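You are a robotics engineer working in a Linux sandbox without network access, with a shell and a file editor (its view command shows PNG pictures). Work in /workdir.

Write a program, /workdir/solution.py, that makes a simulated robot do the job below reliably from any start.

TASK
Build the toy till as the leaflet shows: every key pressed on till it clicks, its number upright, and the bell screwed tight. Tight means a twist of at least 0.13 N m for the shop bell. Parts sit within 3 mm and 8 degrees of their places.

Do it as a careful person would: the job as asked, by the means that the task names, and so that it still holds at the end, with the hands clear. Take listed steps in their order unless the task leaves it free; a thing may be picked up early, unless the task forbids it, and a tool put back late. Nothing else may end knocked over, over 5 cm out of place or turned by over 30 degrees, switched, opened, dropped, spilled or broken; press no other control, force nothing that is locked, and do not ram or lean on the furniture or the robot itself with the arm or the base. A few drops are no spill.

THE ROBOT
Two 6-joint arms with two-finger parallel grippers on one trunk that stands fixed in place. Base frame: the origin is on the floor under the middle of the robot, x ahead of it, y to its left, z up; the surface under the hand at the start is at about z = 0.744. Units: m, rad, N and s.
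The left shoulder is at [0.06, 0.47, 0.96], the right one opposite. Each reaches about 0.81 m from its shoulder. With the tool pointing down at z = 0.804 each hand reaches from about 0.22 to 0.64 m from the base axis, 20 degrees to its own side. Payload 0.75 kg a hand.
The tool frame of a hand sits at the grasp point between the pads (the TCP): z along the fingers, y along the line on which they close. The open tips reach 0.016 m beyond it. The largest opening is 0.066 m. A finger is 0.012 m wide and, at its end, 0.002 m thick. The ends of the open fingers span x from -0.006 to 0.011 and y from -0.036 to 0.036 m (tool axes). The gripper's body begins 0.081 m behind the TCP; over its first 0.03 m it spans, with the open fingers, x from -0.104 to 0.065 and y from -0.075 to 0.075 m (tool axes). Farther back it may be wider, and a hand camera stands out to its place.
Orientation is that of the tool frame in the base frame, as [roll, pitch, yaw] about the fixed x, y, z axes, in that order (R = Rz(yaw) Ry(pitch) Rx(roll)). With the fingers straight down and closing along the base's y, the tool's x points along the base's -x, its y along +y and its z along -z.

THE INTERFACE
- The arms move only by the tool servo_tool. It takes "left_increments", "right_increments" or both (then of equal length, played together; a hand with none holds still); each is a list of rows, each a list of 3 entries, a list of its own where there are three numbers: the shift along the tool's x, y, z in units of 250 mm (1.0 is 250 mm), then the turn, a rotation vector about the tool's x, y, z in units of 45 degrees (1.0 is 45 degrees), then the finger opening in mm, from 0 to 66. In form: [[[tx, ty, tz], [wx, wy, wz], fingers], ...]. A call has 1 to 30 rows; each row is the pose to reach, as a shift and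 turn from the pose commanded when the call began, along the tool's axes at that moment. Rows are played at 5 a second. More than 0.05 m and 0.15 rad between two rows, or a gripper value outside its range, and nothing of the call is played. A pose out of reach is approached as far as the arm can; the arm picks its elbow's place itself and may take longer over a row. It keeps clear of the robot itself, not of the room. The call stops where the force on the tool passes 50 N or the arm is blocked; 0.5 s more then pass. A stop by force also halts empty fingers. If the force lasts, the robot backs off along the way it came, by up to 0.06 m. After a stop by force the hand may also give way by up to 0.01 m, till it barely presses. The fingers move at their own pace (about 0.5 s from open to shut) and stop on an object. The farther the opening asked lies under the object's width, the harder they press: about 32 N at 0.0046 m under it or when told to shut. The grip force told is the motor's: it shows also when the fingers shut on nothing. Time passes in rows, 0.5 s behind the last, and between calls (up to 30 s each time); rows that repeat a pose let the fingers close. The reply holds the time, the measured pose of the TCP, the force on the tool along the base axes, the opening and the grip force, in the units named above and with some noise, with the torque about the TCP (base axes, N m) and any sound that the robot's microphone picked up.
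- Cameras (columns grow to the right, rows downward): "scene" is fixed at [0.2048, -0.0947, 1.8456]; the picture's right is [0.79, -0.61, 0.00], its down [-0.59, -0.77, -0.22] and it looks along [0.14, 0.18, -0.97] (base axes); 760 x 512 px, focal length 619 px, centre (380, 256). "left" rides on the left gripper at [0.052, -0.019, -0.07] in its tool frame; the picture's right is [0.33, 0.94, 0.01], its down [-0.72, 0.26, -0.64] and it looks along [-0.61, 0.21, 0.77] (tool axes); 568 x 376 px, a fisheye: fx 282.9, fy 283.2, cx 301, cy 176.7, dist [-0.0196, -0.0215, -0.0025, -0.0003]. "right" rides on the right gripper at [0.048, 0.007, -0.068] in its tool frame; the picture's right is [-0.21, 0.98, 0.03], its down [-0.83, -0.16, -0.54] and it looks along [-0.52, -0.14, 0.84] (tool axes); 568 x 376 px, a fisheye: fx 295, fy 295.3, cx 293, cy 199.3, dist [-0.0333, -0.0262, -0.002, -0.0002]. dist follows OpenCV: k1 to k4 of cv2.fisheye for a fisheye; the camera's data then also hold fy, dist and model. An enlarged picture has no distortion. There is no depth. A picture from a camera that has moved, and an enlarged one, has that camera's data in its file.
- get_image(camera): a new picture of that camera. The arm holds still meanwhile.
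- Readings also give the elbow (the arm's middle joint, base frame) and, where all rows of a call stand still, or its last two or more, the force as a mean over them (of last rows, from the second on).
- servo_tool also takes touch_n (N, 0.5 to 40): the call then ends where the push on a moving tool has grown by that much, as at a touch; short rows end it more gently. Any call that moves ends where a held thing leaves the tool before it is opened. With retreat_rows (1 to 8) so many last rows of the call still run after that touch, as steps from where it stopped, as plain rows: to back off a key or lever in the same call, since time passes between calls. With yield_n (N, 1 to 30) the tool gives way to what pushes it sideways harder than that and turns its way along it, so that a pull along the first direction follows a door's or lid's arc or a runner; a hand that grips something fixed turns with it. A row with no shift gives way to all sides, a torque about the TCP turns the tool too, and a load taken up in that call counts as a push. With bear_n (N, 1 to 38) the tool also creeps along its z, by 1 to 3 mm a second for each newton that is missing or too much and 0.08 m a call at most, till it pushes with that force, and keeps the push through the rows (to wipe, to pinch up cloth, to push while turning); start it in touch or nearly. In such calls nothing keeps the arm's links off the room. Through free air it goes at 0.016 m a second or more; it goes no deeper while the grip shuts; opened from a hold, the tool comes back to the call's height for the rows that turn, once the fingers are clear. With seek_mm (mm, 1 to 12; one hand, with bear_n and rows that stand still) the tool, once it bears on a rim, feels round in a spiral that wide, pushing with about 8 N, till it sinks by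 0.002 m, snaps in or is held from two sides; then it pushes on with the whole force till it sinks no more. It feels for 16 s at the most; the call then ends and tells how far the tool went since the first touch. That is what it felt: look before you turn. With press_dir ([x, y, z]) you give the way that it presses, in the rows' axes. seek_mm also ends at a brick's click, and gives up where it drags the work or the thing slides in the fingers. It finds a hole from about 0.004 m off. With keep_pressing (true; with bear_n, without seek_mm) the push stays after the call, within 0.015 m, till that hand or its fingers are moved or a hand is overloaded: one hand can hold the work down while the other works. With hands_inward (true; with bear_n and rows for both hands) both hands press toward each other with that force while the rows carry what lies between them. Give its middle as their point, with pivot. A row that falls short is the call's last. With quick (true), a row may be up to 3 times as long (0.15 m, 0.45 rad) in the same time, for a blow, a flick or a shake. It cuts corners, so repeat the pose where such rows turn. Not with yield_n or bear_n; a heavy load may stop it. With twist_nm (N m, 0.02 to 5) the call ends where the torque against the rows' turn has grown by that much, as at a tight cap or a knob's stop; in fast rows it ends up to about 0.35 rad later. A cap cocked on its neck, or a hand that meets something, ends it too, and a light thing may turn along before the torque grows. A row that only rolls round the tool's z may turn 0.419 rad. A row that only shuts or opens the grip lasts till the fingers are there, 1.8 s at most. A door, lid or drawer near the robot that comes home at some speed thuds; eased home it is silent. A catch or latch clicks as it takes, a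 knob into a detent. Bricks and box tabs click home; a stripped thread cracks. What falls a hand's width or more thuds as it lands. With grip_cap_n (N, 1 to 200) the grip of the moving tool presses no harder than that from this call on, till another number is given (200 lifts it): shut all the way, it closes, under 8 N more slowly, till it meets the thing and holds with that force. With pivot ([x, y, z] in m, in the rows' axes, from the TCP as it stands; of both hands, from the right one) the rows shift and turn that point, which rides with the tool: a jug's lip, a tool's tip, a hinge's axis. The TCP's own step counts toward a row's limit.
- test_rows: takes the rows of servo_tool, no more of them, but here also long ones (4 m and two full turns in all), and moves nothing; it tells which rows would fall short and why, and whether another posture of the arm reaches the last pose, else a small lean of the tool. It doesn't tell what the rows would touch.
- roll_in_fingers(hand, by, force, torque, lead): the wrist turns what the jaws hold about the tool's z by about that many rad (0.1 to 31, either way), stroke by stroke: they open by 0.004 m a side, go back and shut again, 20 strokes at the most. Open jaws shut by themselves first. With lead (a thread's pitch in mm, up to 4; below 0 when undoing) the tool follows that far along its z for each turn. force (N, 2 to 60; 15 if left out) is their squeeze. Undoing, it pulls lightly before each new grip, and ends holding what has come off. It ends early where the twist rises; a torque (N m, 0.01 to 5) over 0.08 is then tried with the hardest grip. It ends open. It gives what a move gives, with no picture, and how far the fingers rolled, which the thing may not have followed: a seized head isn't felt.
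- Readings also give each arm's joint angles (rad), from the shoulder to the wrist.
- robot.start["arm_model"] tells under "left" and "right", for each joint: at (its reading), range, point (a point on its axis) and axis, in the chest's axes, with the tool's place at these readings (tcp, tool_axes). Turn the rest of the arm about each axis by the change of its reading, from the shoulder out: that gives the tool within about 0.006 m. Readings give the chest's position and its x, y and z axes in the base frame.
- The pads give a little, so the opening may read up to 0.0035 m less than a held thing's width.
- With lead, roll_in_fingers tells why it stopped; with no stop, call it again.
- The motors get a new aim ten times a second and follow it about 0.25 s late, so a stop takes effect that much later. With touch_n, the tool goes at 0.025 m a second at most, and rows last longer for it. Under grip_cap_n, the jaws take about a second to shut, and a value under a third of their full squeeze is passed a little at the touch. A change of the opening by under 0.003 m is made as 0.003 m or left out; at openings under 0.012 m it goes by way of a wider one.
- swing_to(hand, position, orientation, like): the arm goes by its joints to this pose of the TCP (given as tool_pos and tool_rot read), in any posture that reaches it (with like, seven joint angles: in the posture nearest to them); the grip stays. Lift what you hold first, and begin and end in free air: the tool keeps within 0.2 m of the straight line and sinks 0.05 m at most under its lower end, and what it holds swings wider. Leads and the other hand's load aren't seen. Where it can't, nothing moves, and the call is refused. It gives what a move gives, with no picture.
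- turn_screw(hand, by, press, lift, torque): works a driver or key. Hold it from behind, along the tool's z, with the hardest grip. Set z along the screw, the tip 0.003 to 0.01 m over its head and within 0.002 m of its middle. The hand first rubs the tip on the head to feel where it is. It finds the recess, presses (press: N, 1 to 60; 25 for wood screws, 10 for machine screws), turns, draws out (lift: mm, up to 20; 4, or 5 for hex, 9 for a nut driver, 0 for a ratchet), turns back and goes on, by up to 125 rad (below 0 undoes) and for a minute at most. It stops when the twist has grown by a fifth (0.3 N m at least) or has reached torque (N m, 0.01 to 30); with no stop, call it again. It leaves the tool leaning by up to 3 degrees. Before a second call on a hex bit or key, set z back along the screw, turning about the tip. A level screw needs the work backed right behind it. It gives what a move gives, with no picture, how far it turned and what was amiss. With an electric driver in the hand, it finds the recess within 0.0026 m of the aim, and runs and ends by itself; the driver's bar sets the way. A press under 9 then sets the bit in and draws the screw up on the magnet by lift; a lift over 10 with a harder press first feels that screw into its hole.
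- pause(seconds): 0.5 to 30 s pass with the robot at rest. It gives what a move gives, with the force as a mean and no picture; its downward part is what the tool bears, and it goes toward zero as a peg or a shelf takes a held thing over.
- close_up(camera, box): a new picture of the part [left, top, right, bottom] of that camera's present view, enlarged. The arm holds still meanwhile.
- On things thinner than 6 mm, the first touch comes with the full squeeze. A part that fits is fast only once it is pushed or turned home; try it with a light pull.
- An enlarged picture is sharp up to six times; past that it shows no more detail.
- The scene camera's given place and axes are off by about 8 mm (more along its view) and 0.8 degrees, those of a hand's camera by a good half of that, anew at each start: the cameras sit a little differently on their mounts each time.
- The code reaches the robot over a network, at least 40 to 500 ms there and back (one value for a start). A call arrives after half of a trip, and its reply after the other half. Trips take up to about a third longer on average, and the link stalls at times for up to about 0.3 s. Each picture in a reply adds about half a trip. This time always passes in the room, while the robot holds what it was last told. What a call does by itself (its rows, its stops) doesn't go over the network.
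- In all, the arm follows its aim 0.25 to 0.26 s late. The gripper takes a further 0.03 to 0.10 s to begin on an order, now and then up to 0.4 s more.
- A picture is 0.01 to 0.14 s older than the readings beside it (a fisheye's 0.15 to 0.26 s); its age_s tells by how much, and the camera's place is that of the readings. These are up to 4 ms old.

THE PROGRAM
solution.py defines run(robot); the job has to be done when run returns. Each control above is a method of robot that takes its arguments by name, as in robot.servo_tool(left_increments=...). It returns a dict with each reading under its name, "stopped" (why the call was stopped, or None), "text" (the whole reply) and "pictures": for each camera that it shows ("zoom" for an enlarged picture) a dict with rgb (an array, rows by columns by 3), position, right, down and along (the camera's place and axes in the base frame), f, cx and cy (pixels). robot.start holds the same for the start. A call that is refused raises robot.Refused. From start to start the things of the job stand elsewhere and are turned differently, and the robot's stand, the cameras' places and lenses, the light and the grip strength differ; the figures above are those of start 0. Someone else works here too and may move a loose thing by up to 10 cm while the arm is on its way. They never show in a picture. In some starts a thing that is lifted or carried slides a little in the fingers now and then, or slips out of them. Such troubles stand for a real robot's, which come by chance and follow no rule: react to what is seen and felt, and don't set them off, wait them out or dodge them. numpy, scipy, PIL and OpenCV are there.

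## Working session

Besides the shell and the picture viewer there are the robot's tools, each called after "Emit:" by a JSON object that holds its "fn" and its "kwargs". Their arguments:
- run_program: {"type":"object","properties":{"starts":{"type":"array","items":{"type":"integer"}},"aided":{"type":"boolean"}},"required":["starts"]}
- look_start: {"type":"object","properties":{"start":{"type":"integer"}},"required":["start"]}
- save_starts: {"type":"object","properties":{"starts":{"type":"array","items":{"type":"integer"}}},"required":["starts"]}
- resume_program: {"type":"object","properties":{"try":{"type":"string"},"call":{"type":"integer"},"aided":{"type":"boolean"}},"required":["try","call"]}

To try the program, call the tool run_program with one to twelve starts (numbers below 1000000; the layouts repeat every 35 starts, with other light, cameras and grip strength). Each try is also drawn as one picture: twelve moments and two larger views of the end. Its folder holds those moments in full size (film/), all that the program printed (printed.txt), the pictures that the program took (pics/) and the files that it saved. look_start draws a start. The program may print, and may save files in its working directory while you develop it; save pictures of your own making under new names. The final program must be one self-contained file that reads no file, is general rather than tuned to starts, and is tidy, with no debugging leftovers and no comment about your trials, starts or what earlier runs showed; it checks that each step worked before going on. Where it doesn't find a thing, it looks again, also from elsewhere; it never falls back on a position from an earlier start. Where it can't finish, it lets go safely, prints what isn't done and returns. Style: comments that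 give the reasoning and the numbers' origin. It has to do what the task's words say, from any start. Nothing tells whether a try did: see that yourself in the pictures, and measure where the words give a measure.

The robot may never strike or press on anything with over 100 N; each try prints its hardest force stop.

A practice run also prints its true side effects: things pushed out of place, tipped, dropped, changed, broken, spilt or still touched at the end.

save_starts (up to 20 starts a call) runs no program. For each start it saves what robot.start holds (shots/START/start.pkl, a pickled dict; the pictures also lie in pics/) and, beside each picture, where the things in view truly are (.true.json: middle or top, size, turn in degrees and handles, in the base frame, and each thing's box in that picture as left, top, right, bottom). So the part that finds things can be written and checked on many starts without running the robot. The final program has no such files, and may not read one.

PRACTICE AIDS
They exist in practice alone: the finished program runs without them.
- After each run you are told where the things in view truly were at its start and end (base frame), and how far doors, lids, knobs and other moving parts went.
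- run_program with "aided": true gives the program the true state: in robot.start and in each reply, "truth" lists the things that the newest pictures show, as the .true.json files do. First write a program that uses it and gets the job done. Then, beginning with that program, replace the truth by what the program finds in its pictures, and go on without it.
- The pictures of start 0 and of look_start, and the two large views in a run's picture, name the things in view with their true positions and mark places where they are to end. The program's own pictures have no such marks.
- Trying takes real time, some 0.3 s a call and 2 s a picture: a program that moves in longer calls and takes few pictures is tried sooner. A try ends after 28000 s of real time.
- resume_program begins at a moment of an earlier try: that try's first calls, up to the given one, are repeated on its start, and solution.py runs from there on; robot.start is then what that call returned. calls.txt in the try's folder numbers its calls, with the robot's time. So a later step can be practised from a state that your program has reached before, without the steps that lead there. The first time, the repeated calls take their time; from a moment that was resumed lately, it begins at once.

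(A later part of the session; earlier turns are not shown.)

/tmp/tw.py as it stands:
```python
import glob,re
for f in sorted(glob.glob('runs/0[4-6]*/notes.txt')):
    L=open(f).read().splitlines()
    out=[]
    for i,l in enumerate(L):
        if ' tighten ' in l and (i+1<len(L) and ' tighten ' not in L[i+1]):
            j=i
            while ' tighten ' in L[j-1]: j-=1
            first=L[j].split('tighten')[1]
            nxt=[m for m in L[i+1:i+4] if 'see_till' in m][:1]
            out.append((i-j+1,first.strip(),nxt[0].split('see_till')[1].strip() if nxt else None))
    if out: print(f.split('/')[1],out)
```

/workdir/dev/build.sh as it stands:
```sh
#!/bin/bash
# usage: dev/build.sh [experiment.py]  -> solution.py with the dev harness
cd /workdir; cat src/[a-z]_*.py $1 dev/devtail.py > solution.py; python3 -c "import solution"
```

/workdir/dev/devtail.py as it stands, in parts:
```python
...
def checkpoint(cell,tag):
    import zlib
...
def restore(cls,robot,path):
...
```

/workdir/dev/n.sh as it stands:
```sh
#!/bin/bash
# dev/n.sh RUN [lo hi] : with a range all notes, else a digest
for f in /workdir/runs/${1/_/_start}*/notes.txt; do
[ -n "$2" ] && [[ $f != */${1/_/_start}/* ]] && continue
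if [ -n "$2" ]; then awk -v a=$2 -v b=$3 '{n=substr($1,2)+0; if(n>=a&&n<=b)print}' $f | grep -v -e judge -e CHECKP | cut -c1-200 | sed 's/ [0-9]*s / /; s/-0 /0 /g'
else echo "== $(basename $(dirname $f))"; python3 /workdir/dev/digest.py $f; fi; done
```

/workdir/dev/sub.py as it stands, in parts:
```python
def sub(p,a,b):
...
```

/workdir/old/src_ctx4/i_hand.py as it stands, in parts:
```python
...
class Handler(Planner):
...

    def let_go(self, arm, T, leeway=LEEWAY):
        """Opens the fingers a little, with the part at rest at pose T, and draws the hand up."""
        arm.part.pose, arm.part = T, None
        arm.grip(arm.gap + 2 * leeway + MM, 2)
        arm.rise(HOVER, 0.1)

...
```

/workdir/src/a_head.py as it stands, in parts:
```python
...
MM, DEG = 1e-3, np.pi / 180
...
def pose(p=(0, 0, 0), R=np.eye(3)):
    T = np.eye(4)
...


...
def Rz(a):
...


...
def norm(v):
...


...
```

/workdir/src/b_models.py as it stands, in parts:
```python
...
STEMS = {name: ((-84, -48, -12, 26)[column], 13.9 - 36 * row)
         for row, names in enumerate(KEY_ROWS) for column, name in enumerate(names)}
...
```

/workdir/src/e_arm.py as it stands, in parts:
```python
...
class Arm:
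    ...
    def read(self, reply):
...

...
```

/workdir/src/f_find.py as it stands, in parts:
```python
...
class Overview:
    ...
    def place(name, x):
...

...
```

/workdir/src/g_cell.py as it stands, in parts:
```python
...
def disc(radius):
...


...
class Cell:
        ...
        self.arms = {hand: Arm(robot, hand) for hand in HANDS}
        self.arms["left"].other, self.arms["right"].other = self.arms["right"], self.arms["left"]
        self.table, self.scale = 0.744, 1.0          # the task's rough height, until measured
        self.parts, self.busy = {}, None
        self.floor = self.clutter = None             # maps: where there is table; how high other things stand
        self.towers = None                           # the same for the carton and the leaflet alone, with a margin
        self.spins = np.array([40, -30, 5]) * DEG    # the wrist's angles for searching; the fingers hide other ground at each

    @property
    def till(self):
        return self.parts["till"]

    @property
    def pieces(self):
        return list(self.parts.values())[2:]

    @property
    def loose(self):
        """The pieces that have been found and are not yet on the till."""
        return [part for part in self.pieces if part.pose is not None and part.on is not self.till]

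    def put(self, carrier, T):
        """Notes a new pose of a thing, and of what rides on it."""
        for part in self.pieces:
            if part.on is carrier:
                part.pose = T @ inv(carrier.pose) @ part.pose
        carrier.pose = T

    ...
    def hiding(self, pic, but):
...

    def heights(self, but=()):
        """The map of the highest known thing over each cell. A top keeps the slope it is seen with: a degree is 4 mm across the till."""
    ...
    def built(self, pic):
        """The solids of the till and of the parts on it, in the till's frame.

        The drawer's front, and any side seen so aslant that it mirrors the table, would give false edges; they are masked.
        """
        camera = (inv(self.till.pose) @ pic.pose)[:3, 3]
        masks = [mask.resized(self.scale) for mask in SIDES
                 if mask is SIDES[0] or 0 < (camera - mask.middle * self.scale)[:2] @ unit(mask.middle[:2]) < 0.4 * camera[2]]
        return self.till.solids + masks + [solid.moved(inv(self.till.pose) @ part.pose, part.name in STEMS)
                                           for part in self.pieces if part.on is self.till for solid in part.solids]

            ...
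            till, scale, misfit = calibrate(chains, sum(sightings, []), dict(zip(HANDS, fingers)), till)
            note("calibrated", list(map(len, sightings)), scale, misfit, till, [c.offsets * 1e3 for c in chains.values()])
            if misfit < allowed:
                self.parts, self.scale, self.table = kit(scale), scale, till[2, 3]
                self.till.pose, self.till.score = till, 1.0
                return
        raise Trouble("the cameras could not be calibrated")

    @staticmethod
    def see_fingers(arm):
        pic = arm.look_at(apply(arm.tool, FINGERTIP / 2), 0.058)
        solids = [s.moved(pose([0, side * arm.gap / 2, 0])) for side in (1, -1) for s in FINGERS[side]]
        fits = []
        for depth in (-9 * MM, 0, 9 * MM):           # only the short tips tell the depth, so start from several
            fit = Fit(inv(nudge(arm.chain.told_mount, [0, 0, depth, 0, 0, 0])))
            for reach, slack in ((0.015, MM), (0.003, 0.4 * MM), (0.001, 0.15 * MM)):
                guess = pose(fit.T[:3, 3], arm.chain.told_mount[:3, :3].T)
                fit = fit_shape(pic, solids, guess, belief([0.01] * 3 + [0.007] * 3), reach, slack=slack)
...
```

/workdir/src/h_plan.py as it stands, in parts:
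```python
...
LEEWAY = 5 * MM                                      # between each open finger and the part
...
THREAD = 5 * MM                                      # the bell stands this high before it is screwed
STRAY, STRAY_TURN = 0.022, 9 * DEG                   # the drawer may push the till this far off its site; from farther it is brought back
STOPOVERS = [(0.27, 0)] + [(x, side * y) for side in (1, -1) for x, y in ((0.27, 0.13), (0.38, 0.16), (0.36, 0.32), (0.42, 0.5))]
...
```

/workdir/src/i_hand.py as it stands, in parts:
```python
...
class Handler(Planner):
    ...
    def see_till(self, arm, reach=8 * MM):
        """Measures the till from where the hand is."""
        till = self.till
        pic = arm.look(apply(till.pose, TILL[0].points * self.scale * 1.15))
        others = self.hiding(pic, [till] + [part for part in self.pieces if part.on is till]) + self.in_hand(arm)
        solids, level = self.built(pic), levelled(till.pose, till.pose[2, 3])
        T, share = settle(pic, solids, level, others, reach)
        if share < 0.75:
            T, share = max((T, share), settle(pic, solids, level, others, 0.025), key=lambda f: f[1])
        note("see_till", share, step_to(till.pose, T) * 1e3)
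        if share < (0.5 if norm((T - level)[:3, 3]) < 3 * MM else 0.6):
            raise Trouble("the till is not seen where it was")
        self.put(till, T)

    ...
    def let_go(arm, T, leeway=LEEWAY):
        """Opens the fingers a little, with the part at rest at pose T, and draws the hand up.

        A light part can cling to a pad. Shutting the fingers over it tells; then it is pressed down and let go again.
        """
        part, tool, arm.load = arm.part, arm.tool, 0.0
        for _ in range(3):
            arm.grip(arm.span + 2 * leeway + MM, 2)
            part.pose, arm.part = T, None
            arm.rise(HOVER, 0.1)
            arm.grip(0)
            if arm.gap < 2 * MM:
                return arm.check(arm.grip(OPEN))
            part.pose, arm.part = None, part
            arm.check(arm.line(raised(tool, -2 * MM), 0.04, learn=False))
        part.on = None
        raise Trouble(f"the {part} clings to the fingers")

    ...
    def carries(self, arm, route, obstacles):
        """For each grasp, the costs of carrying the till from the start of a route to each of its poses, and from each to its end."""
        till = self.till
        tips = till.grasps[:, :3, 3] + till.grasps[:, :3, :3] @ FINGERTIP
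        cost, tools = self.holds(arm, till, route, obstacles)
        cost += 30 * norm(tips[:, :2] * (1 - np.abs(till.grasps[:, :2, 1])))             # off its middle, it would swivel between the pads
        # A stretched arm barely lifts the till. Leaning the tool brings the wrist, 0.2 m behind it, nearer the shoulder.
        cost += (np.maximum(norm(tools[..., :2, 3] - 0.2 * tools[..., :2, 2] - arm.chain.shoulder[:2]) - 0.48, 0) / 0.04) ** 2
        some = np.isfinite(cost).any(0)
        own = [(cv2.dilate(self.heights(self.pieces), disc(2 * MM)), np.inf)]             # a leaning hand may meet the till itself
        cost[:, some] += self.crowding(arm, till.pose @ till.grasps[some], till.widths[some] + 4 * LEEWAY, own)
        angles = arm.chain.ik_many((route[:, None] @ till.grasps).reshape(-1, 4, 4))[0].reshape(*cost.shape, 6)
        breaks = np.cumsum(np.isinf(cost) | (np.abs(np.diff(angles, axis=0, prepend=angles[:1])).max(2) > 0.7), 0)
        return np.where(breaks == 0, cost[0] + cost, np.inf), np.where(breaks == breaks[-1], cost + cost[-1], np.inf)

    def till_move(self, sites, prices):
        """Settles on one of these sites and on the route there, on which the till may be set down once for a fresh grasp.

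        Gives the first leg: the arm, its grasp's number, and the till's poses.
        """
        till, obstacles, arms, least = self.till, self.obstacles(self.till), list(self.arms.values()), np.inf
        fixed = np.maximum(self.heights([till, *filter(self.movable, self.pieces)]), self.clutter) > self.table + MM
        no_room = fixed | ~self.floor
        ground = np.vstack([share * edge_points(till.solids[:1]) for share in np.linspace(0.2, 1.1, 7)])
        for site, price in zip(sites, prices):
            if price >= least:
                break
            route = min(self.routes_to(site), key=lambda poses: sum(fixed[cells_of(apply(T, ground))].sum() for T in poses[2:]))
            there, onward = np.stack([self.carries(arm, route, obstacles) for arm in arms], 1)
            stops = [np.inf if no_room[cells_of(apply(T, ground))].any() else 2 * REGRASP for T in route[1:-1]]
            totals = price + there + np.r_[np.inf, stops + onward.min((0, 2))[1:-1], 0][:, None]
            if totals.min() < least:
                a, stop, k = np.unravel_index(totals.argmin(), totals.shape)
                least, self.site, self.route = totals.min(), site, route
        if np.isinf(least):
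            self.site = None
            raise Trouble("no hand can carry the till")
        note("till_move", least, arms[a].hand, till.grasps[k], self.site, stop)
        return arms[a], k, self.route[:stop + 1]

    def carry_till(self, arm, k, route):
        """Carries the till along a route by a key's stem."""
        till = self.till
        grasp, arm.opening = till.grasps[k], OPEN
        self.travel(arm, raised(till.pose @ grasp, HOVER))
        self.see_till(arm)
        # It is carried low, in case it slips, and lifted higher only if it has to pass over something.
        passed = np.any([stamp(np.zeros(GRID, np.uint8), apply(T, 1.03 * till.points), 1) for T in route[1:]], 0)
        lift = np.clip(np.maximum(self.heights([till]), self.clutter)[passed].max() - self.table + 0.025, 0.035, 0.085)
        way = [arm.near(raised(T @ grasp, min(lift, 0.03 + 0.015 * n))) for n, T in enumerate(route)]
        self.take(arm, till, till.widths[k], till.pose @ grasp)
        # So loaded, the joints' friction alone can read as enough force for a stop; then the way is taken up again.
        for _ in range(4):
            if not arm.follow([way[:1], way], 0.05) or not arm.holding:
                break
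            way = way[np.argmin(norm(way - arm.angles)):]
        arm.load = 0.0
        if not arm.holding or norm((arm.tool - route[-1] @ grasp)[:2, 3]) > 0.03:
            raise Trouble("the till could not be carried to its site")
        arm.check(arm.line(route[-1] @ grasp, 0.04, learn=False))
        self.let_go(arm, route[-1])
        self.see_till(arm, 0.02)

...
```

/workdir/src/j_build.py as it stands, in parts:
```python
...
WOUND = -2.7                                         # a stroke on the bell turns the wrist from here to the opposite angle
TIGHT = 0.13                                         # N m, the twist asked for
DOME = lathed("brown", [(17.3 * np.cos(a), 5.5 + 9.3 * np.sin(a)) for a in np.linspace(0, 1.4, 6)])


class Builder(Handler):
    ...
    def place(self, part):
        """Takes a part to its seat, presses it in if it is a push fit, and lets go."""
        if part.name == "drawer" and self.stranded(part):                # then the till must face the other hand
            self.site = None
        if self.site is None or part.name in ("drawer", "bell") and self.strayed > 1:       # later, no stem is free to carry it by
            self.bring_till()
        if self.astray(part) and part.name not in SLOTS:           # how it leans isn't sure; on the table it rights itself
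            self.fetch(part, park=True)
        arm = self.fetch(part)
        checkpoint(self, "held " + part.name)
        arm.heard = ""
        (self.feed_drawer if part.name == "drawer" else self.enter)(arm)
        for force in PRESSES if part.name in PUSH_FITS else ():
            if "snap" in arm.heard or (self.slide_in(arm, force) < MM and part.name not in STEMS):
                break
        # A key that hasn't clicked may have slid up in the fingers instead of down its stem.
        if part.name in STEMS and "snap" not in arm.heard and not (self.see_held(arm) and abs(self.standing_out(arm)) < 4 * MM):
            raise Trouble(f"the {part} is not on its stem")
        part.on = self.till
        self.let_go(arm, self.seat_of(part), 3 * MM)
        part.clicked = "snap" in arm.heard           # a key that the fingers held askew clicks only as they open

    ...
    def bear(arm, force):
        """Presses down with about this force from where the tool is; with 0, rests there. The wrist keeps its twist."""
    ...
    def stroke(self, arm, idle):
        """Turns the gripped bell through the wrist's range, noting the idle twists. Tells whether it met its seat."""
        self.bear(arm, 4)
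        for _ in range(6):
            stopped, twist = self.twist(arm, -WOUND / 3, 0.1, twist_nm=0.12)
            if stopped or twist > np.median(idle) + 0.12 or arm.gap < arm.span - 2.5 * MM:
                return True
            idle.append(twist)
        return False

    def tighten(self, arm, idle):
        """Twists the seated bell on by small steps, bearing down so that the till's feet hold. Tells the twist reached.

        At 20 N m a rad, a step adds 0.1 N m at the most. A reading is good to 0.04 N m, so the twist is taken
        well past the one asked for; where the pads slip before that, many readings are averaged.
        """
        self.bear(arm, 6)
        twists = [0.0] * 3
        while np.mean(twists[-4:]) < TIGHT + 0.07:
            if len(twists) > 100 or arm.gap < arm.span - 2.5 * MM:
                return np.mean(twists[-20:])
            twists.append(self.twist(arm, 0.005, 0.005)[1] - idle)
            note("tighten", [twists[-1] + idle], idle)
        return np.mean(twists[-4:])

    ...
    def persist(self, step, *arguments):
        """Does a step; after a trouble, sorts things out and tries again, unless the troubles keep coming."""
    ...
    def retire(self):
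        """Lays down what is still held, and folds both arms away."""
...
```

```bash
cd /workdir && cat dev/sub.py && cp -r src old/src_065 && cat > /tmp/e.py <<'E'
exec(open('dev/sub.py').read())
sub('g_cell','''    def put(self, carrier, T):''','''    @property
    def fitted(self):
        return [part for part in self.pieces if part.on is self.till]

    def put(self, carrier, T):''')
sub('g_cell','''                                           for part in self.pieces if part.on is self.till for solid in part.solids]''','''                                           for part in self.fitted for solid in part.solids]''')
sub('i_hand','''self.hiding(pic, [till] + [part for part in self.pieces if part.on is till])''','''self.hiding(pic, [till, *self.fitted])''')
sub('i_hand','''    @staticmethod
    def let_go(arm, T, leeway=LEEWAY):''','''    def let_go(self, arm, T, leeway=LEEWAY):''')
sub('i_hand','''        part, tool, arm.load = arm.part, arm.tool, 0.0
''','''        part, tool, arm.load = arm.part, arm.tool, 0.0
        for rider in self.fitted if part is self.till else ():
            rider.pose = T @ rider.place
''')
sub('i_hand','''own = [(cv2.dilate(self.heights(self.pieces), disc(2 * MM)), np.inf)]             #''','''own = [(cv2.dilate(self.heights(self.loose), disc(2 * MM)), np.inf)]              #''')
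sub('i_hand','''self.heights([till, *filter(self.movable, self.pieces)])''','''self.heights([till, *self.fitted, *filter(self.movable, self.loose)])''')
sub('i_hand','''        if np.isinf(least):
            self.site = None
''','''        if np.isinf(least):                          # another site is chosen; but once building has begun, it goes on where the till stands
            self.site, self.route = till.pose if self.fitted else None, [till.pose]
''')
sub('i_hand','''np.maximum(self.heights([till]), self.clutter)[passed]''','''np.maximum(self.heights([till, *self.fitted]), self.clutter)[passed]''')
sub('j_build','''        if self.site is None or part.name in ("drawer", "bell") and self.strayed > 1:       # later, no stem is free to carry it by''',
'''        if self.site is None or part.name in ("drawer", "bell", *STEMS) and self.strayed > 1:        # later, no stem is free to carry it by''')
sub('j_build','''TIGHT = 0.13                                         # N m, the twist asked for
''','''TIGHT = 0.13                                         # N m, the twist asked for
BEARING = 7                                          # N on the bell, more than the till's weight; without it, the till turns along
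''')
sub('j_build','self.bear(arm, 4)','self.bear(arm, BEARING)')
sub('j_build','self.bear(arm, 6)','self.bear(arm, BEARING)')
sub('j_build','''Twists the seated bell on by small steps, bearing down so that the till's feet hold. Tells''','''Twists the seated bell on by small steps. Tells''')
sub('h_plan','# the drawer may push the till this far off its site;','# the work may push the till this far off its site;')
E
python3 /tmp/e.py; grep -n "def fitted\|fitted(" src/*.py | cut -c1-120; grep CHECKP runs/056_start232/notes.txt | head -12; grep CHECKP runs/061_start294/notes.txt | head -12
```

```text
def sub(p,a,b):
    import glob; p=glob.glob('/workdir/src/'+p+'*')[0] if '/' not in p else p
    s=open(p).read(); assert s.count(a)==1,(p,a,s.count(a)); open(p,'w').write(s.replace(a,b))
def subdef(p,name,new):
    """replaces a def (function or method) by new text"""
    import glob,re; p=glob.glob('/workdir/src/'+p+'*')[0]; L=open(p).read().split('\n')
    i=[k for k,l in enumerate(L) if re.match(r'\s*def '+name+r'\(',l)]; assert len(i)==1,(name,i); i=i[0]
    ind=len(L[i])-len(L[i].lstrip()); j=i+1
    while j<len(L) and (not L[j].strip() or len(L[j])-len(L[j].lstrip())>ind): j+=1
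    while not L[j-1].strip(): j-=1
    L[i:j]=new.strip('\n').split('\n') if new else []
    if not new: del L[i]
    open(p,'w').write('\n'.join(L))
src/g_cell.py:63:    def fitted(self):
src/i_hand.py:81:        def fitted(reach, depth, swivel=0, solids=part.solids):
src/i_hand.py:88:        best = fitted(4 * MM, 0)
src/i_hand.py:92:            rival = fitted(4 * MM, 0, solids=[cap])
src/i_hand.py:95:            rival = max(fitted(3 * MM, -3 * MM), fitted(3 * MM, 3 * MM), fitted(9 * MM, 0), key=lambda 
src/i_hand.py:98:            rival = max((fitted(6 * MM, 0, swivel) for swivel in (-25, -10, 10, 25)), key=lambda f: f.s
#181 202s CHECKPOINT surveyed
#292 403s CHECKPOINT parked
#322 459s CHECKPOINT parked
#336 484s CHECKPOINT before drawer
#343 496s CHECKPOINT held drawer
#381 554s CHECKPOINT before bell
#390 573s CHECKPOINT held bell
#491 756s CHECKPOINT before 7
#502 776s CHECKPOINT held 7
#520 807s CHECKPOINT before 8
#531 826s CHECKPOINT held 8
#546 850s CHECKPOINT before 9
#180 192s CHECKPOINT surveyed
#313 431s CHECKPOINT parked
#341 484s CHECKPOINT parked
#357 519s CHECKPOINT before drawer
#367 536s CHECKPOINT held drawer
#404 588s CHECKPOINT before bell
#412 605s CHECKPOINT held bell
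#526 814s CHECKPOINT before 7
#536 831s CHECKPOINT held 7
#562 870s CHECKPOINT before 8
#573 888s CHECKPOINT held 8
#588 912s CHECKPOINT before 9
```

```bash
cd /workdir && sed -i 's/self\.fitted/self.seated/g; s/def fitted(self)/def seated(self)/' src/*.py && cat > /tmp/x.py <<'E'

def run(robot):
    c = restore(Builder, robot, '/workdir/runs/056_start232/cp/491.pkl')
    c.spins = np.array([40, -30, 5]) * DEG
    true = c.site
    fake = pose(true[:3, 3] + [0.01, 0.02, 0], Rz(-30 * DEG) @ true[:3, :3])
    try:
        for part in c.pieces[2:14]:
            if part.name in ("7", "1"): c.site = fake
            if part.name in ("4", "total"): c.site = true
            checkpoint(c, "before " + part.name)
            c.persist(c.fit, part)
        c.persist(c.inspect, c.parts["drawer"])
    finally:
        c.retire()
E
dev/build.sh /tmp/x.py
```

```text
(no output)
```

Emit:
{"fn": "resume_program", "kwargs": {"try": "056_start232", "call": 491}}

```text
start 232: the program ran to its end; ended at 1516 s after 435 calls; force stops 0; side effects: none; picture: runs/066_start232/film.png
truly, at the start (base frame, m): till body middle [0.454, -0.077, 0.777], turned -176.0 degrees; cash insert middle [0.513, 0.311, 0.757], turned 10.0 degrees; display post middle [0.205, -0.135, 0.772], turned -154.0 degrees; price display middle [0.451, -0.368, 0.76], turned 86.0 degrees; paper roll middle [0.259, -0.24, 0.756], turned 91.0 degrees; gold play coin middle [0.35, -0.413, 0.76], turned 94.0 degrees; silver play coin middle [0.344, -0.327, 0.759], turned 97.0 degrees; brown play coin middle [0.347, -0.371, 0.757], turned 94.0 degrees; number five key middle [0.262, 0.359, 0.748], turned 174.0 degrees; number seven key middle [0.257, 0.292, 0.748], turned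 4.0 degrees; number two key middle [0.301, 0.055, 0.748], turned 64.0 degrees; number nine key middle [0.3, -0.106, 0.748], turned 45.0 degrees; number one key middle [0.28, 0.192, 0.748], turned 130.0 degrees; number zero key middle [0.525, 0.11, 0.748], turned -103.0 degrees; number eight key middle [0.262, -0.03, 0.748], turned 141.0 degrees; number three key middle [0.217, 0.133, 0.748], turned 79.0 degrees
truly, at the end (base frame, m): till body middle [0.394, 0.005, 0.777], turned -180.0 degrees; cash insert middle [0.393, 0.038, 0.762], turned -180.0 degrees; display post middle [0.205, -0.135, 0.772], turned -154.0 degrees; price display middle [0.451, -0.368, 0.76], turned 86.0 degrees; paper roll middle [0.259, -0.24, 0.756], turned 91.0 degrees; gold play coin middle [0.349, -0.413, 0.761], turned 94.0 degrees; silver play coin middle [0.344, -0.327, 0.759], turned 96.0 degrees; brown play coin middle [0.319, 0.064, 0.799], turned 180.0 degrees; number five key middle [0.438, 0.025, 0.795], turned 180.0 degrees; number seven key middle [0.471, -0.008, 0.795], turned -180.0 degrees; number two key middle [0.438, 0.058, 0.795], turned 180.0 degrees; number nine key middle [0.405, -0.008, 0.795], turned -180.0 degrees; number one key middle [0.471, 0.059, 0.795], turned -180.0 degrees; number zero key middle [0.37, 0.058, 0.795], turned -180.0 degrees; number eight key middle [0.438, -0.008, 0.795], turned -179.0 degrees; number three key middle [0.405, 0.058, 0.795], turned -180.0 degrees
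the fingers shut to 18.5 mm on the till
real 544 s, cpu 31 s, 163 MB
```

```bash
cd /workdir && dev/n.sh 066_; grep -n -A9 "till_move\|grip till" runs/066_start232/notes.txt | grep -e till_move -e "grip till" -e see_till -e TROUBLE -e REPLY | cut -c1-200; grep "proud drawer" runs/066_start232/notes.txt
```

```text
== 066_start232
#623 find post 1 <206.0 -134.1 771.3 y25.5 t0.0> 
#652 see_held 4 0.86 18.5 [-3 0.56 4.2 0 0.41 -0.65] 
#728 TROUBLE the fingers shut to 18.5 mm on the till  
#924 1509s picks 18 | tries | proud 13 4:-1.9 total:-1.4 brown:1.1
2:#491 0s till_move 1.7 right <24.0 0.1 64.2 y90.0 t150.0> <407.4 22.0 740.9 y149.6 t0.1> 12
23:#526 821s grip till 8.1 8.1 33.2
24-#533 836s see_till 0.98 [0.57 2.4 -0.03 -0.4 1.9 -8.2]
32-#547 862s see_till 0.97 [-0.38 -0.05 -0.49 -1.7 2.8 0.04]
75:#609 961s till_move 1.8 left <24.0 -7.7 64.2 y-90.0 t150.0> <397.4 2.0 740.9 y179.6 t0.1> 12
102:#633 1007s grip till 8.1 8.1 33
103-#640 1022s see_till 0.96 [0.85 -1 -0.2 5.3 3.3 -6.1]
111-#651 1041s see_till 0.86 [0.58 -1 -0.43 -1.4 -2.1 0.41]
155:#717 1146s till_move 2.5 left <-1.5 -20.4 60.9 y180.0 t150.0> <407.4 22.0 740.9 y149.6 t0.1> 12
161-#724 1159s see_till 0.87 [0.46 -0.2 -0.17 -0.29 -0.67 -1.1]
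163:#728 1166s grip till 18.5 8.1 32.9
164-#728 1166s TROUBLE the fingers shut to 18.5 mm on the till 
166:#733 1175s till_move 1.7 right <24.0 0.1 64.2 y90.0 t150.0> <407.4 22.0 740.9 y149.6 t0.1> 12
172-#741 1191s see_till 0.99 [0.68 -0.77 0.94 1.6 -8.8 3.3]
174:#745 1198s grip till 8.1 8.1 32.9
175-#752 1212s see_till 0.98 [2.8 1.4 0.08 1.2 -7.9 -3.3]
183-#766 1236s see_till 0.82 [0.43 0.55 -0.68 -7.3 4.2 0.07]
245:#852 1379s till_move 1.8 left <24.0 -7.7 64.2 y-90.0 t150.0> <397.4 2.0 740.9 y179.6 t0.1> 12
249-#860 1398s see_till 0.96 [-0.26 0.89 0.57 6.8 2.7 -0.51]
251:#864 1405s grip till 8.1 8.1 33
252-#871 1419s see_till 0.96 [1.3 -0.97 -0.11 7.8 3.1 -0.32]
260-#882 1438s see_till 0.94 [0.52 0.33 0.1 -3.4 -2.1 -0.76]
#924 1509s proud drawer 1 <0.7 -0.3 -0.0 y0.2 t0.3>
```

View /workdir/runs/066_start232/film.png

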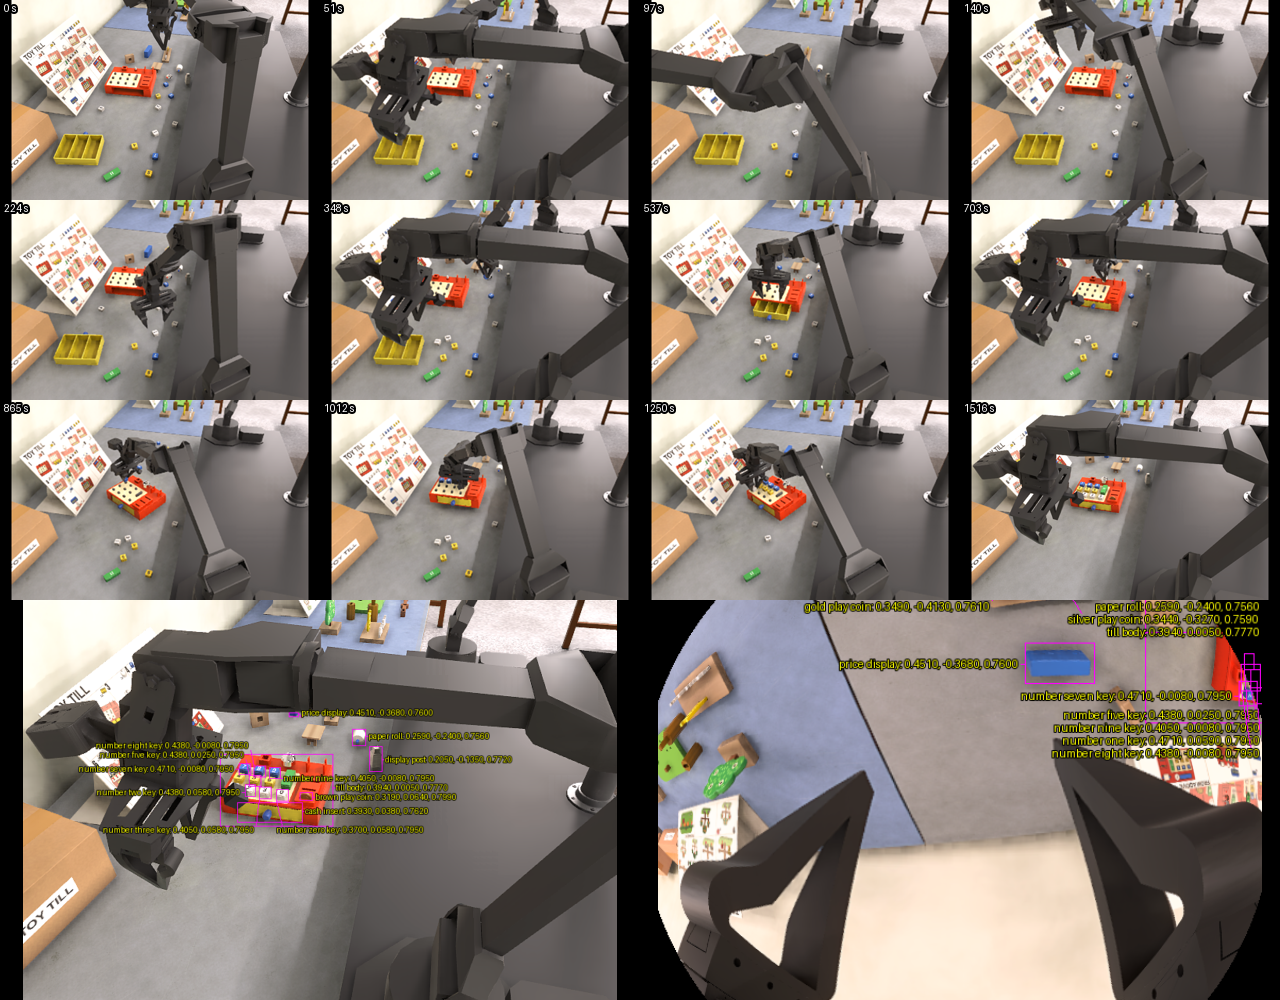

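```bash
cd /workdir && cat > /tmp/e.py <<'E'
exec(open('dev/sub.py').read())
sub('i_hand','''        some = np.isfinite(cost).any(0)
''','''        for part in self.seated:                     # a stem that bears its key is no longer free
            cost[:, norm(tips[:, :2] - part.place[:2, 3]) < 0.012] = np.inf
        some = np.isfinite(cost).any(0)
''')
E
python3 /tmp/e.py; dev/build.sh
```

```text
(no output)
```

Emit:
{"fn": "run_program", "kwargs": {"starts": [547,582,522,523,524,525,526,527]}}

```text
start 547: the program ran to its end; ended at 1262 s after 901 calls; force stops 0; side effects: none; picture: runs/067_start547/film.png
truly, at the start (base frame, m): till body middle [0.454, -0.077, 0.777], turned -176.0 degrees; cash insert middle [0.512, 0.312, 0.757], turned 10.0 degrees; display post middle [0.205, -0.135, 0.772], turned -154.0 degrees; price display middle [0.451, -0.367, 0.76], turned 86.0 degrees; paper roll middle [0.259, -0.239, 0.756], turned 91.0 degrees; gold play coin middle [0.35, -0.413, 0.76], turned 94.0 degrees; silver play coin middle [0.344, -0.327, 0.759], turned 97.0 degrees; brown play coin middle [0.347, -0.371, 0.757], turned 94.0 degrees; number five key middle [0.261, 0.359, 0.748], turned 174.0 degrees; number seven key middle [0.257, 0.292, 0.748], turned 4.0 degrees; number two key middle [0.301, 0.055, 0.748], turned 64.0 degrees; number nine key middle [0.3, -0.106, 0.748], turned 45.0 degrees; number one key middle [0.28, 0.192, 0.748], turned 130.0 degrees; number zero key middle [0.525, 0.111, 0.748], turned -103.0 degrees; number eight key middle [0.262, -0.03, 0.748], turned 141.0 degrees; number three key middle [0.217, 0.133, 0.748], turned 79.0 degrees
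truly, at the end (base frame, m): till body middle [0.364, -0.02, 0.777], turned 175.0 degrees; cash insert middle [0.367, 0.012, 0.762], turned 175.0 degrees; display post middle [0.403, -0.079, 0.819], turned 85.0 degrees; price display middle [0.403, -0.079, 0.856], turned 175.0 degrees; paper roll middle [0.288, -0.061, 0.806], turned 175.0 degrees; gold play coin middle [0.292, -0.009, 0.803], turned 175.0 degrees; silver play coin middle [0.293, 0.018, 0.801], turned 175.0 degrees; brown play coin middle [0.296, 0.046, 0.799], turned 175.0 degrees; number five key middle [0.41, -0.003, 0.795], turned 175.0 degrees; number seven key middle [0.44, -0.039, 0.795], turned 176.0 degrees; number two key middle [0.413, 0.03, 0.795], turned 175.0 degrees; number nine key middle [0.374, -0.034, 0.795], turned 175.0 degrees; number one key middle [0.446, 0.027, 0.795], turned 175.0 degrees; number zero key middle [0.344, 0.036, 0.795], turned 175.0 degrees; number eight key middle [0.407, -0.036, 0.795], turned 175.0 degrees; number three key middle [0.379, 0.033, 0.795], turned 175.0 degrees
bell: tightened with 0.20 N m
The till is built.
real 974 s, cpu 62 s, 456 MB

start 582: the program ran to its end; ended at 1770 s after 1053 calls; force stops 0; side effects: none; picture: runs/067_start582/film.png
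truly, at the start (base frame, m): till body middle [0.454, -0.077, 0.777], turned -176.0 degrees; cash insert middle [0.513, 0.311, 0.757], turned 10.0 degrees; display post middle [0.205, -0.135, 0.772], turned -154.0 degrees; price display middle [0.451, -0.368, 0.76], turned 86.0 degrees; paper roll middle [0.259, -0.24, 0.756], turned 91.0 degrees; gold play coin middle [0.35, -0.413, 0.76], turned 94.0 degrees; silver play coin middle [0.344, -0.327, 0.759], turned 97.0 degrees; brown play coin middle [0.347, -0.371, 0.757], turned 94.0 degrees; number five key middle [0.262, 0.359, 0.748], turned 174.0 degrees; number seven key middle [0.257, 0.292, 0.748], turned 4.0 degrees; number two key middle [0.301, 0.055, 0.748], turned 64.0 degrees; number nine key middle [0.3, -0.106, 0.748], turned 45.0 degrees; number one key middle [0.28, 0.192, 0.748], turned 130.0 degrees; number zero key middle [0.525, 0.11, 0.748], turned -103.0 degrees; number eight key middle [0.262, -0.03, 0.748], turned 141.0 degrees; number three key middle [0.217, 0.133, 0.748], turned 79.0 degrees
truly, at the end (base frame, m): till body middle [0.355, -0.008, 0.777], turned -179.0 degrees; cash insert middle [0.355, 0.025, 0.762], turned -179.0 degrees; display post middle [0.401, -0.062, 0.819], turned 91.0 degrees; price display middle [0.401, -0.062, 0.856], turned -179.0 degrees; paper roll middle [0.284, -0.057, 0.806], turned -179.0 degrees; gold play coin middle [0.282, -0.006, 0.803], turned -179.0 degrees; silver play coin middle [0.28, 0.022, 0.801], turned -179.0 degrees; brown play coin middle [0.281, 0.049, 0.799], turned -179.0 degrees; number five key middle [0.399, 0.013, 0.795], turned -179.0 degrees; number seven key middle [0.433, -0.019, 0.795], turned -179.0 degrees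; number two key middle [0.399, 0.046, 0.795], turned -179.0 degrees; number nine key middle [0.367, -0.021, 0.795], turned -179.0 degrees; number one key middle [0.432, 0.047, 0.795], turned -179.0 degrees; number zero key middle [0.33, 0.045, 0.795], turned -179.0 degrees; number eight key middle [0.4, -0.02, 0.795], turned -179.0 degrees; number three key middle [0.365, 0.046, 0.795], turned -179.0 degrees
bell: tightened with 0.22 N m
The till is built.
real 1380 s, cpu 226 s, 462 MB

start 522: the program ran to its end; ended at 1599 s after 1029 calls; force stops 0; side effects: none; picture: runs/067_start522/film.png
truly, at the start (base frame, m): till body middle [0.464, 0.059, 0.775], turned -9.0 degrees; cash insert middle [0.438, 0.401, 0.753], turned -95.0 degrees; display post middle [0.285, -0.031, 0.769], turned 60.0 degrees; price display middle [0.41, -0.361, 0.756], turned -15.0 degrees; paper roll middle [0.618, -0.177, 0.751], turned -63.0 degrees; gold play coin middle [0.299, -0.21, 0.757], turned 102.0 degrees; silver play coin middle [0.278, -0.115, 0.754], turned 102.0 degrees; brown play coin middle [0.289, -0.164, 0.752], turned 102.0 degrees; number five key middle [0.325, 0.203, 0.743], turned 134.0 degrees; number seven key middle [0.263, 0.396, 0.743], turned -97.0 degrees; number two key middle [0.467, 0.294, 0.743], turned -106.0 degrees; number nine key middle [0.509, 0.194, 0.743], turned -123.0 degrees; number one key middle [0.282, 0.033, 0.743], turned 79.0 degrees; number zero key middle [0.253, 0.107, 0.743], turned 129.0 degrees; number eight key middle [0.524, 0.538, 0.743], turned 8.0 degrees; number three key middle [0.583, 0.33, 0.743], turned 80.0 degrees
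truly, at the end (base frame, m): till body middle [0.362, 0.062, 0.775], turned 180.0 degrees; cash insert middle [0.363, 0.098, 0.759], turned 180.0 degrees; display post middle [0.412, 0.0, 0.822], turned 0.0 degrees; price display middle [0.411, 0.0, 0.863], turned -180.0 degrees; paper roll middle [0.281, 0.008, 0.807], turned 180.0 degrees; gold play coin middle [0.28, 0.066, 0.804], turned 179.0 degrees; silver play coin middle [0.28, 0.097, 0.802], turned 0.0 degrees; brown play coin middle [0.28, 0.128, 0.8], turned 0.0 degrees; number five key middle [0.411, 0.085, 0.795], turned 180.0 degrees; number seven key middle [0.449, 0.047, 0.795], turned 180.0 degrees; number two key middle [0.412, 0.122, 0.795], turned 180.0 degrees; number nine key middle [0.374, 0.047, 0.795], turned 180.0 degrees; number one key middle [0.449, 0.122, 0.795], turned 180.0 degrees; number zero key middle [0.335, 0.122, 0.795], turned 180.0 degrees; number eight key middle [0.411, 0.047, 0.795], turned 180.0 degrees; number three key middle [0.374, 0.122, 0.795], turned -180.0 degrees
bell: tightened with 0.27 N m
The till is built.
real 1189 s, cpu 68 s, 495 MB

start 523: the program ran to its end; ended at 1445 s after 901 calls; force stops 0; side effects: none; picture: runs/067_start523/film.png
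truly, at the start (base frame, m): till body middle [0.466, 0.087, 0.777], turned 94.0 degrees; cash insert middle [0.522, 0.347, 0.756], turned -93.0 degrees; display post middle [0.613, -0.192, 0.771], turned -172.0 degrees; price display middle [0.254, -0.227, 0.759], turned -162.0 degrees; paper roll middle [0.329, -0.349, 0.755], turned 147.0 degrees; gold play coin middle [0.344, -0.163, 0.76], turned 81.0 degrees; silver play coin middle [0.332, -0.25, 0.758], turned 82.0 degrees; brown play coin middle [0.338, -0.208, 0.756], turned 82.0 degrees; number five key middle [0.728, 0.328, 0.747], turned -77.0 degrees; number seven key middle [0.244, 0.439, 0.747], turned 145.0 degrees; number two key middle [0.341, 0.13, 0.747], turned -12.0 degrees; number nine key middle [0.573, 0.222, 0.747], turned 109.0 degrees; number one key middle [0.231, 0.172, 0.747], turned -5.0 degrees; number zero key middle [0.374, 0.238, 0.747], turned 133.0 degrees; number eight key middle [0.246, 0.491, 0.747], turned -64.0 degrees; number three key middle [0.422, 0.323, 0.747], turned -95.0 degrees
truly, at the end (base frame, m): till body middle [0.364, 0.037, 0.777], turned -166.0 degrees; cash insert middle [0.357, 0.07, 0.762], turned -166.0 degrees; display post middle [0.422, -0.007, 0.819], turned -165.0 degrees; price display middle [0.422, -0.007, 0.857], turned -165.0 degrees; paper roll middle [0.306, -0.029, 0.806], turned 14.0 degrees; gold play coin middle [0.292, 0.022, 0.803], turned -166.0 degrees; silver play coin middle [0.283, 0.049, 0.801], turned -167.0 degrees; brown play coin middle [0.276, 0.077, 0.8], turned -166.0 degrees; number five key middle [0.403, 0.068, 0.794], turned -166.0 degrees; number seven key middle [0.444, 0.044, 0.794], turned -166.0 degrees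; number two key middle [0.395, 0.101, 0.794], turned -166.0 degrees; number nine key middle [0.379, 0.027, 0.794], turned -166.0 degrees; number one key middle [0.428, 0.11, 0.794], turned -165.0 degrees; number zero key middle [0.327, 0.084, 0.794], turned -166.0 degrees; number eight key middle [0.412, 0.035, 0.794], turned -166.0 degrees; number three key middle [0.362, 0.093, 0.794], turned -166.0 degrees
bell: tightened with 0.24 N m
The till is built.
real 1064 s, cpu 53 s, 495 MB

start 524: the program ran to its end; ended at 1565 s after 937 calls; force stops 0; side effects: none; picture: runs/067_start524/film.png
truly, at the start (base frame, m): till body middle [0.5, 0.023, 0.777], turned -83.0 degrees; cash insert middle [0.563, 0.293, 0.757], turned -27.0 degrees; display post middle [0.364, -0.015, 0.772], turned 43.0 degrees; price display middle [0.548, -0.277, 0.76], turned 173.0 degrees; paper roll middle [0.286, -0.096, 0.756], turned 134.0 degrees; gold play coin middle [0.351, -0.265, 0.76], turned 98.0 degrees; silver play coin middle [0.339, -0.178, 0.758], turned 98.0 degrees; brown play coin middle [0.345, -0.222, 0.757], turned 94.0 degrees; number five key middle [0.346, 0.274, 0.748], turned 163.0 degrees; number seven key middle [0.325, 0.114, 0.748], turned -9.0 degrees; number two key middle [0.361, 0.493, 0.748], turned -28.0 degrees; number nine key middle [0.433, 0.191, 0.748], turned 59.0 degrees; number one key middle [0.319, 0.192, 0.748], turned 125.0 degrees; number zero key middle [0.425, 0.322, 0.748], turned 16.0 degrees; number eight key middle [0.323, 0.343, 0.748], turned 94.0 degrees; number six key middle [0.538, 0.412, 0.748], turned 25.0 degrees
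truly, at the end (base frame, m): till body middle [0.359, 0.011, 0.777], turned -166.0 degrees; cash insert middle [0.351, 0.043, 0.762], turned -166.0 degrees; display post middle [0.415, -0.033, 0.819], turned 14.0 degrees; price display middle [0.415, -0.033, 0.857], turned -166.0 degrees; paper roll middle [0.3, -0.054, 0.806], turned 14.0 degrees; gold play coin middle [0.286, -0.003, 0.803], turned -167.0 degrees; silver play coin middle [0.279, 0.023, 0.801], turned -167.0 degrees; brown play coin middle [0.272, 0.051, 0.8], turned -167.0 degrees; number five key middle [0.397, 0.041, 0.795], turned -166.0 degrees; number seven key middle [0.438, 0.017, 0.795], turned -166.0 degrees; number two key middle [0.389, 0.074, 0.795], turned -166.0 degrees; number nine key middle [0.372, 0.001, 0.795], turned -166.0 degrees; number one key middle [0.422, 0.082, 0.795], turned -167.0 degrees; number zero key middle [0.322, 0.057, 0.795], turned -166.0 degrees; number eight key middle [0.405, 0.009, 0.795], turned -166.0 degrees; number three key middle [0.357, 0.066, 0.795], turned -166.0 degrees
bell: tightened with 0.22 N m
The till is built.
real 1146 s, cpu 65 s, 472 MB

start 525: the program ran to its end; ended at 1212 s after 930 calls; force stops 0; side effects: none; picture: runs/067_start525/film.png
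truly, at the start (base frame, m): till body middle [0.477, -0.036, 0.783], turned -96.0 degrees; cash insert middle [0.574, 0.24, 0.761], turned 91.0 degrees; display post middle [0.369, -0.244, 0.777], turned -176.0 degrees; price display middle [0.609, -0.28, 0.764], turned 108.0 degrees; paper roll middle [0.424, -0.354, 0.76], turned -29.0 degrees; gold play coin middle [0.287, -0.262, 0.765], turned 78.0 degrees; silver play coin middle [0.306, -0.17, 0.763], turned 78.0 degrees; brown play coin middle [0.296, -0.217, 0.761], turned 78.0 degrees; number five key middle [0.258, 0.12, 0.752], turned -4.0 degrees; number seven key middle [0.455, 0.44, 0.752], turned -7.0 degrees; number two key middle [0.307, -0.091, 0.752], turned -172.0 degrees; number nine key middle [0.463, 0.124, 0.752], turned 106.0 degrees; number one key middle [0.343, 0.463, 0.752], turned -174.0 degrees; number zero key middle [0.267, 0.08, 0.752], turned 30.0 degrees; number eight key middle [0.536, 0.121, 0.752], turned -18.0 degrees; number three key middle [0.327, 0.374, 0.752], turned -28.0 degrees
truly, at the end (base frame, m): till body middle [0.354, -0.009, 0.783], turned -165.0 degrees; cash insert middle [0.346, 0.025, 0.767], turned -165.0 degrees; display post middle [0.416, -0.054, 0.828], turned -165.0 degrees; price display middle [0.416, -0.054, 0.868], turned -165.0 degrees; paper roll middle [0.294, -0.08, 0.814], turned 16.0 degrees; gold play coin middle [0.275, -0.027, 0.811], turned -165.0 degrees; silver play coin middle [0.269, 0.003, 0.809], turned -164.0 degrees; brown play coin middle [0.26, 0.031, 0.807], turned -165.0 degrees; number five key middle [0.394, 0.025, 0.802], turned -164.0 degrees; number seven key middle [0.438, -0.001, 0.802], turned -165.0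 degrees; number two key middle [0.385, 0.059, 0.802], turned -165.0 degrees; number nine key middle [0.369, -0.02, 0.802], turned -164.0 degrees; number one key middle [0.419, 0.069, 0.802], turned -165.0 degrees; number zero key middle [0.314, 0.039, 0.802], turned -164.0 degrees; number eight key middle [0.404, -0.01, 0.802], turned -164.0 degrees; number three key middle [0.35, 0.05, 0.802], turned -165.0 degrees
bell: tightened with 0.24 N m
The till is built.
real 965 s, cpu 65 s, 462 MB

start 526: the program ran to its end; ended at 1433 s after 915 calls; force stops 0; side effects: none; picture: runs/067_start526/film.png
truly, at the start (base frame, m): till body middle [0.565, 0.109, 0.775], turned -170.0 degrees; cash insert middle [0.584, 0.413, 0.753], turned -159.0 degrees; display post middle [0.339, -0.085, 0.769], turned 96.0 degrees; price display middle [0.528, -0.362, 0.756], turned 131.0 degrees; paper roll middle [0.327, -0.015, 0.751], turned 154.0 degrees; gold play coin middle [0.437, -0.164, 0.757], turned 94.0 degrees; silver play coin middle [0.444, -0.261, 0.755], turned 92.0 degrees; brown play coin middle [0.441, -0.214, 0.752], turned 94.0 degrees; number five key middle [0.402, 0.359, 0.743], turned 97.0 degrees; number seven key middle [0.387, 0.533, 0.743], turned 54.0 degrees; number two key middle [0.37, 0.008, 0.743], turned -155.0 degrees; number nine key middle [0.309, 0.097, 0.743], turned 161.0 degrees; number one key middle [0.331, 0.175, 0.743], turned 84.0 degrees; number zero key middle [0.423, 0.449, 0.743], turned 77.0 degrees; number eight key middle [0.303, 0.474, 0.743], turned 105.0 degrees; number three key middle [0.467, 0.293, 0.743], turned -143.0 degrees
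truly, at the end (base frame, m): till body middle [0.417, 0.001, 0.775], turned -166.0 degrees; cash insert middle [0.409, 0.037, 0.759], turned -166.0 degrees; display post middle [0.48, -0.047, 0.822], turned 104.0 degrees; price display middle [0.48, -0.046, 0.863], turned -166.0 degrees; paper roll middle [0.353, -0.071, 0.807], turned -166.0 degrees; gold play coin middle [0.336, -0.015, 0.804], turned -167.0 degrees; silver play coin middle [0.329, 0.015, 0.802], turned -166.0 degrees; brown play coin middle [0.32, 0.045, 0.8], turned -166.0 degrees; number five key middle [0.459, 0.035, 0.795], turned -166.0 degrees; number seven key middle [0.505, 0.008, 0.795], turned -166.0 degrees; number two key middle [0.45, 0.071, 0.795], turned -166.0 degrees; number nine key middle [0.432, -0.01, 0.795], turned -166.0 degrees; number one key middle [0.486, 0.081, 0.795], turned -166.0 degrees; number zero key middle [0.376, 0.053, 0.795], turned -166.0 degrees; number eight key middle [0.468, -0.001, 0.795], turned -166.0 degrees; number three key middle [0.414, 0.062, 0.795], turned -166.0 degrees
bell: tightened with 0.20 N m
The till is built.
real 1063 s, cpu 59 s, 459 MB

start 527: the program ran to its end; ended at 1332 s after 1006 calls; force stops 0; side effects: none; picture: runs/067_start527/film.png
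truly, at the start (base frame, m): till body middle [0.563, -0.127, 0.779], turned -86.0 degrees; cash insert middle [0.504, 0.263, 0.758], turned 102.0 degrees; display post middle [0.415, -0.239, 0.773], turned -122.0 degrees; price display middle [0.717, -0.39, 0.761], turned 54.0 degrees; paper roll middle [0.335, -0.489, 0.757], turned -114.0 degrees; gold play coin middle [0.394, -0.377, 0.761], turned 116.0 degrees; silver play coin middle [0.434, -0.461, 0.76], turned -64.0 degrees; brown play coin middle [0.415, -0.42, 0.758], turned 115.0 degrees; number five key middle [0.298, -0.195, 0.748], turned 163.0 degrees; number seven key middle [0.356, 0.227, 0.748], turned 23.0 degrees; number two key middle [0.386, 0.062, 0.748], turned -111.0 degrees; number nine key middle [0.311, 0.299, 0.748], turned -142.0 degrees; number one key middle [0.289, 0.243, 0.748], turned -20.0 degrees; number zero key middle [0.259, 0.148, 0.748], turned -103.0 degrees; number eight key middle [0.5, 0.038, 0.748], turned -32.0 degrees; number three key middle [0.575, 0.026, 0.748], turned 3.0 degrees
truly, at the end (base frame, m): till body middle [0.371, -0.004, 0.779], turned -166.0 degrees; cash insert middle [0.364, 0.031, 0.764], turned -166.0 degrees; display post middle [0.431, -0.05, 0.824], turned 14.0 degrees; price display middle [0.432, -0.05, 0.863], turned -166.0 degrees; paper roll middle [0.309, -0.072, 0.81], turned 14.0 degrees; gold play coin middle [0.295, -0.019, 0.807], turned 13.0 degrees; silver play coin middle [0.287, 0.01, 0.805], turned -167.0 degrees; brown play coin middle [0.28, 0.039, 0.803], turned 13.0 degrees; number five key middle [0.412, 0.029, 0.798], turned -166.0 degrees; number seven key middle [0.455, 0.003, 0.798], turned -166.0 degrees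; number two key middle [0.403, 0.063, 0.798], turned -166.0 degrees; number nine key middle [0.386, -0.014, 0.798], turned -166.0 degrees; number one key middle [0.438, 0.072, 0.798], turned -166.0 degrees; number zero key middle [0.332, 0.046, 0.798], turned -166.0 degrees; number eight key middle [0.42, -0.006, 0.798], turned -166.0 degrees; number three key middle [0.369, 0.055, 0.798], turned -166.0 degrees
bell: tightened with 0.24 N m
The till is built.
real 1050 s, cpu 65 s, 425 MB
```

```bash
cd /workdir && python3 dev/final.py; python3 /tmp/tw.py | cut -c1-170 | tail -8; dev/n.sh 067_ | cut -c1-220
```

```text
2472 lines; longest 146
067_start522 [(9, '[-0.24] 0.11', '0.98 [-0.6 -0.59 0.25 -4.2 2.1 -2.9]')]
067_start523 [(9, '[0] 0.12', '0.98 [0.2 -0.11 0.25 -4.7 2.5 -10.4]')]
067_start524 [(7, '[0.2] 0.1', '0.94 [-0 0.25 -0.01 0.19 4.2 -2.9]')]
067_start525 [(8, '[-0.29] 0.07', '0.96 [0.03 0.24 0.17 -2.5 5.3 -2.7]')]
067_start526 [(9, '[-0.07] 0.11', '0.96 [0.01 -0.7 0.06 -15.5 8.8 -3.4]')]
067_start527 [(32, '[-0.02] 0.13', '0.97 [-0.65 -0.51 0.2 -6.1 7.4 -1.1]')]
067_start547 [(8, '[-0.15] 0.11', '0.98 [-4 3.5 0.02 2.9 0.67 -84.2]')]
067_start582 [(14, '[-0.24] 0.14', '0.97 [0.08 1.6 0.29 2.4 0.64 -15.3]')]
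== 067_start522
#686 find 6 0.95 <382.4 368.8 739.9 y101.2 t0.0> 
#986 see_held display 0.96 23.2 [-2.8 -0.09 6.7 0.01 7.3 -2.1] 
#991 see_held display 0.88 23.2 [-0.89 0.05 3.4 0.01 4.3 1.5] 
#1027 1593s picks 28 | tries drawer:6 9:3 4:2 5:3 1:2 | proud 19 bell:-3.3 8:-2.4 9:-1.2 total:-1.3
== 067_start523
#154 find total 0.76 <239.7 51.8 744.1 y28.4 t0.0> 
#436 [left hand out of reach, approached as far as the arm can: row 4 (row 4: the arm would meet the robot's body; short by 0.004  x3
#899 1439s picks 25 | tries drawer:6 7:2 8:2 silver:2 | proud 19 total:-1.2
== 067_start524
#175 find 7 0.98 <322.6 116.0 745.1 y-8.9 t0.0> 
#890 find display 1 <475.1 -256.7 756.7 y174.1 t0.0> 
#935 1559s picks 27 | tries drawer:6 8:3 brown:2 | proud 19 drawer:-1.0 bell:-2.4
== 067_start525
#928 1207s picks 26 | tries drawer:6 3:2 roll:2 | proud 19 bell:-2.8 brown:-1.2 roll:1.7
== 067_start526
#902 poke right 2.2 <1.3 0.0 37.2 y-0.0 t164.0> 
#912 1426s picks 27 | tries drawer:6 | proud 19 drawer:-1.1 total:-1.0 roll:1.3
== 067_start527
#1004 1328s picks 28 | tries drawer:6 1:2 gold:2 | proud 19 8:-4.0 roll:1.2
== 067_start547
#870 poke left 1.8 <0.0 -74.7 27.7 y-90.0 t172.0> 
#899 1257s picks 25 | tries drawer:6 bell:2 | proud 19 bell:-3.0 1:1.0
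== 067_start582
#232 find bell 0.81 <297.5 -164.5 747.1 y12.6 t0.0> 
#363 find post 1 <205.9 -135.0 771.1 y26.7 t0.0> 
#1051 1764s picks 25 | tries drawer:6 | proud 19 bell:-2.0 7:-1.2 total:-1.3 roll:1.0 display:1.0
```

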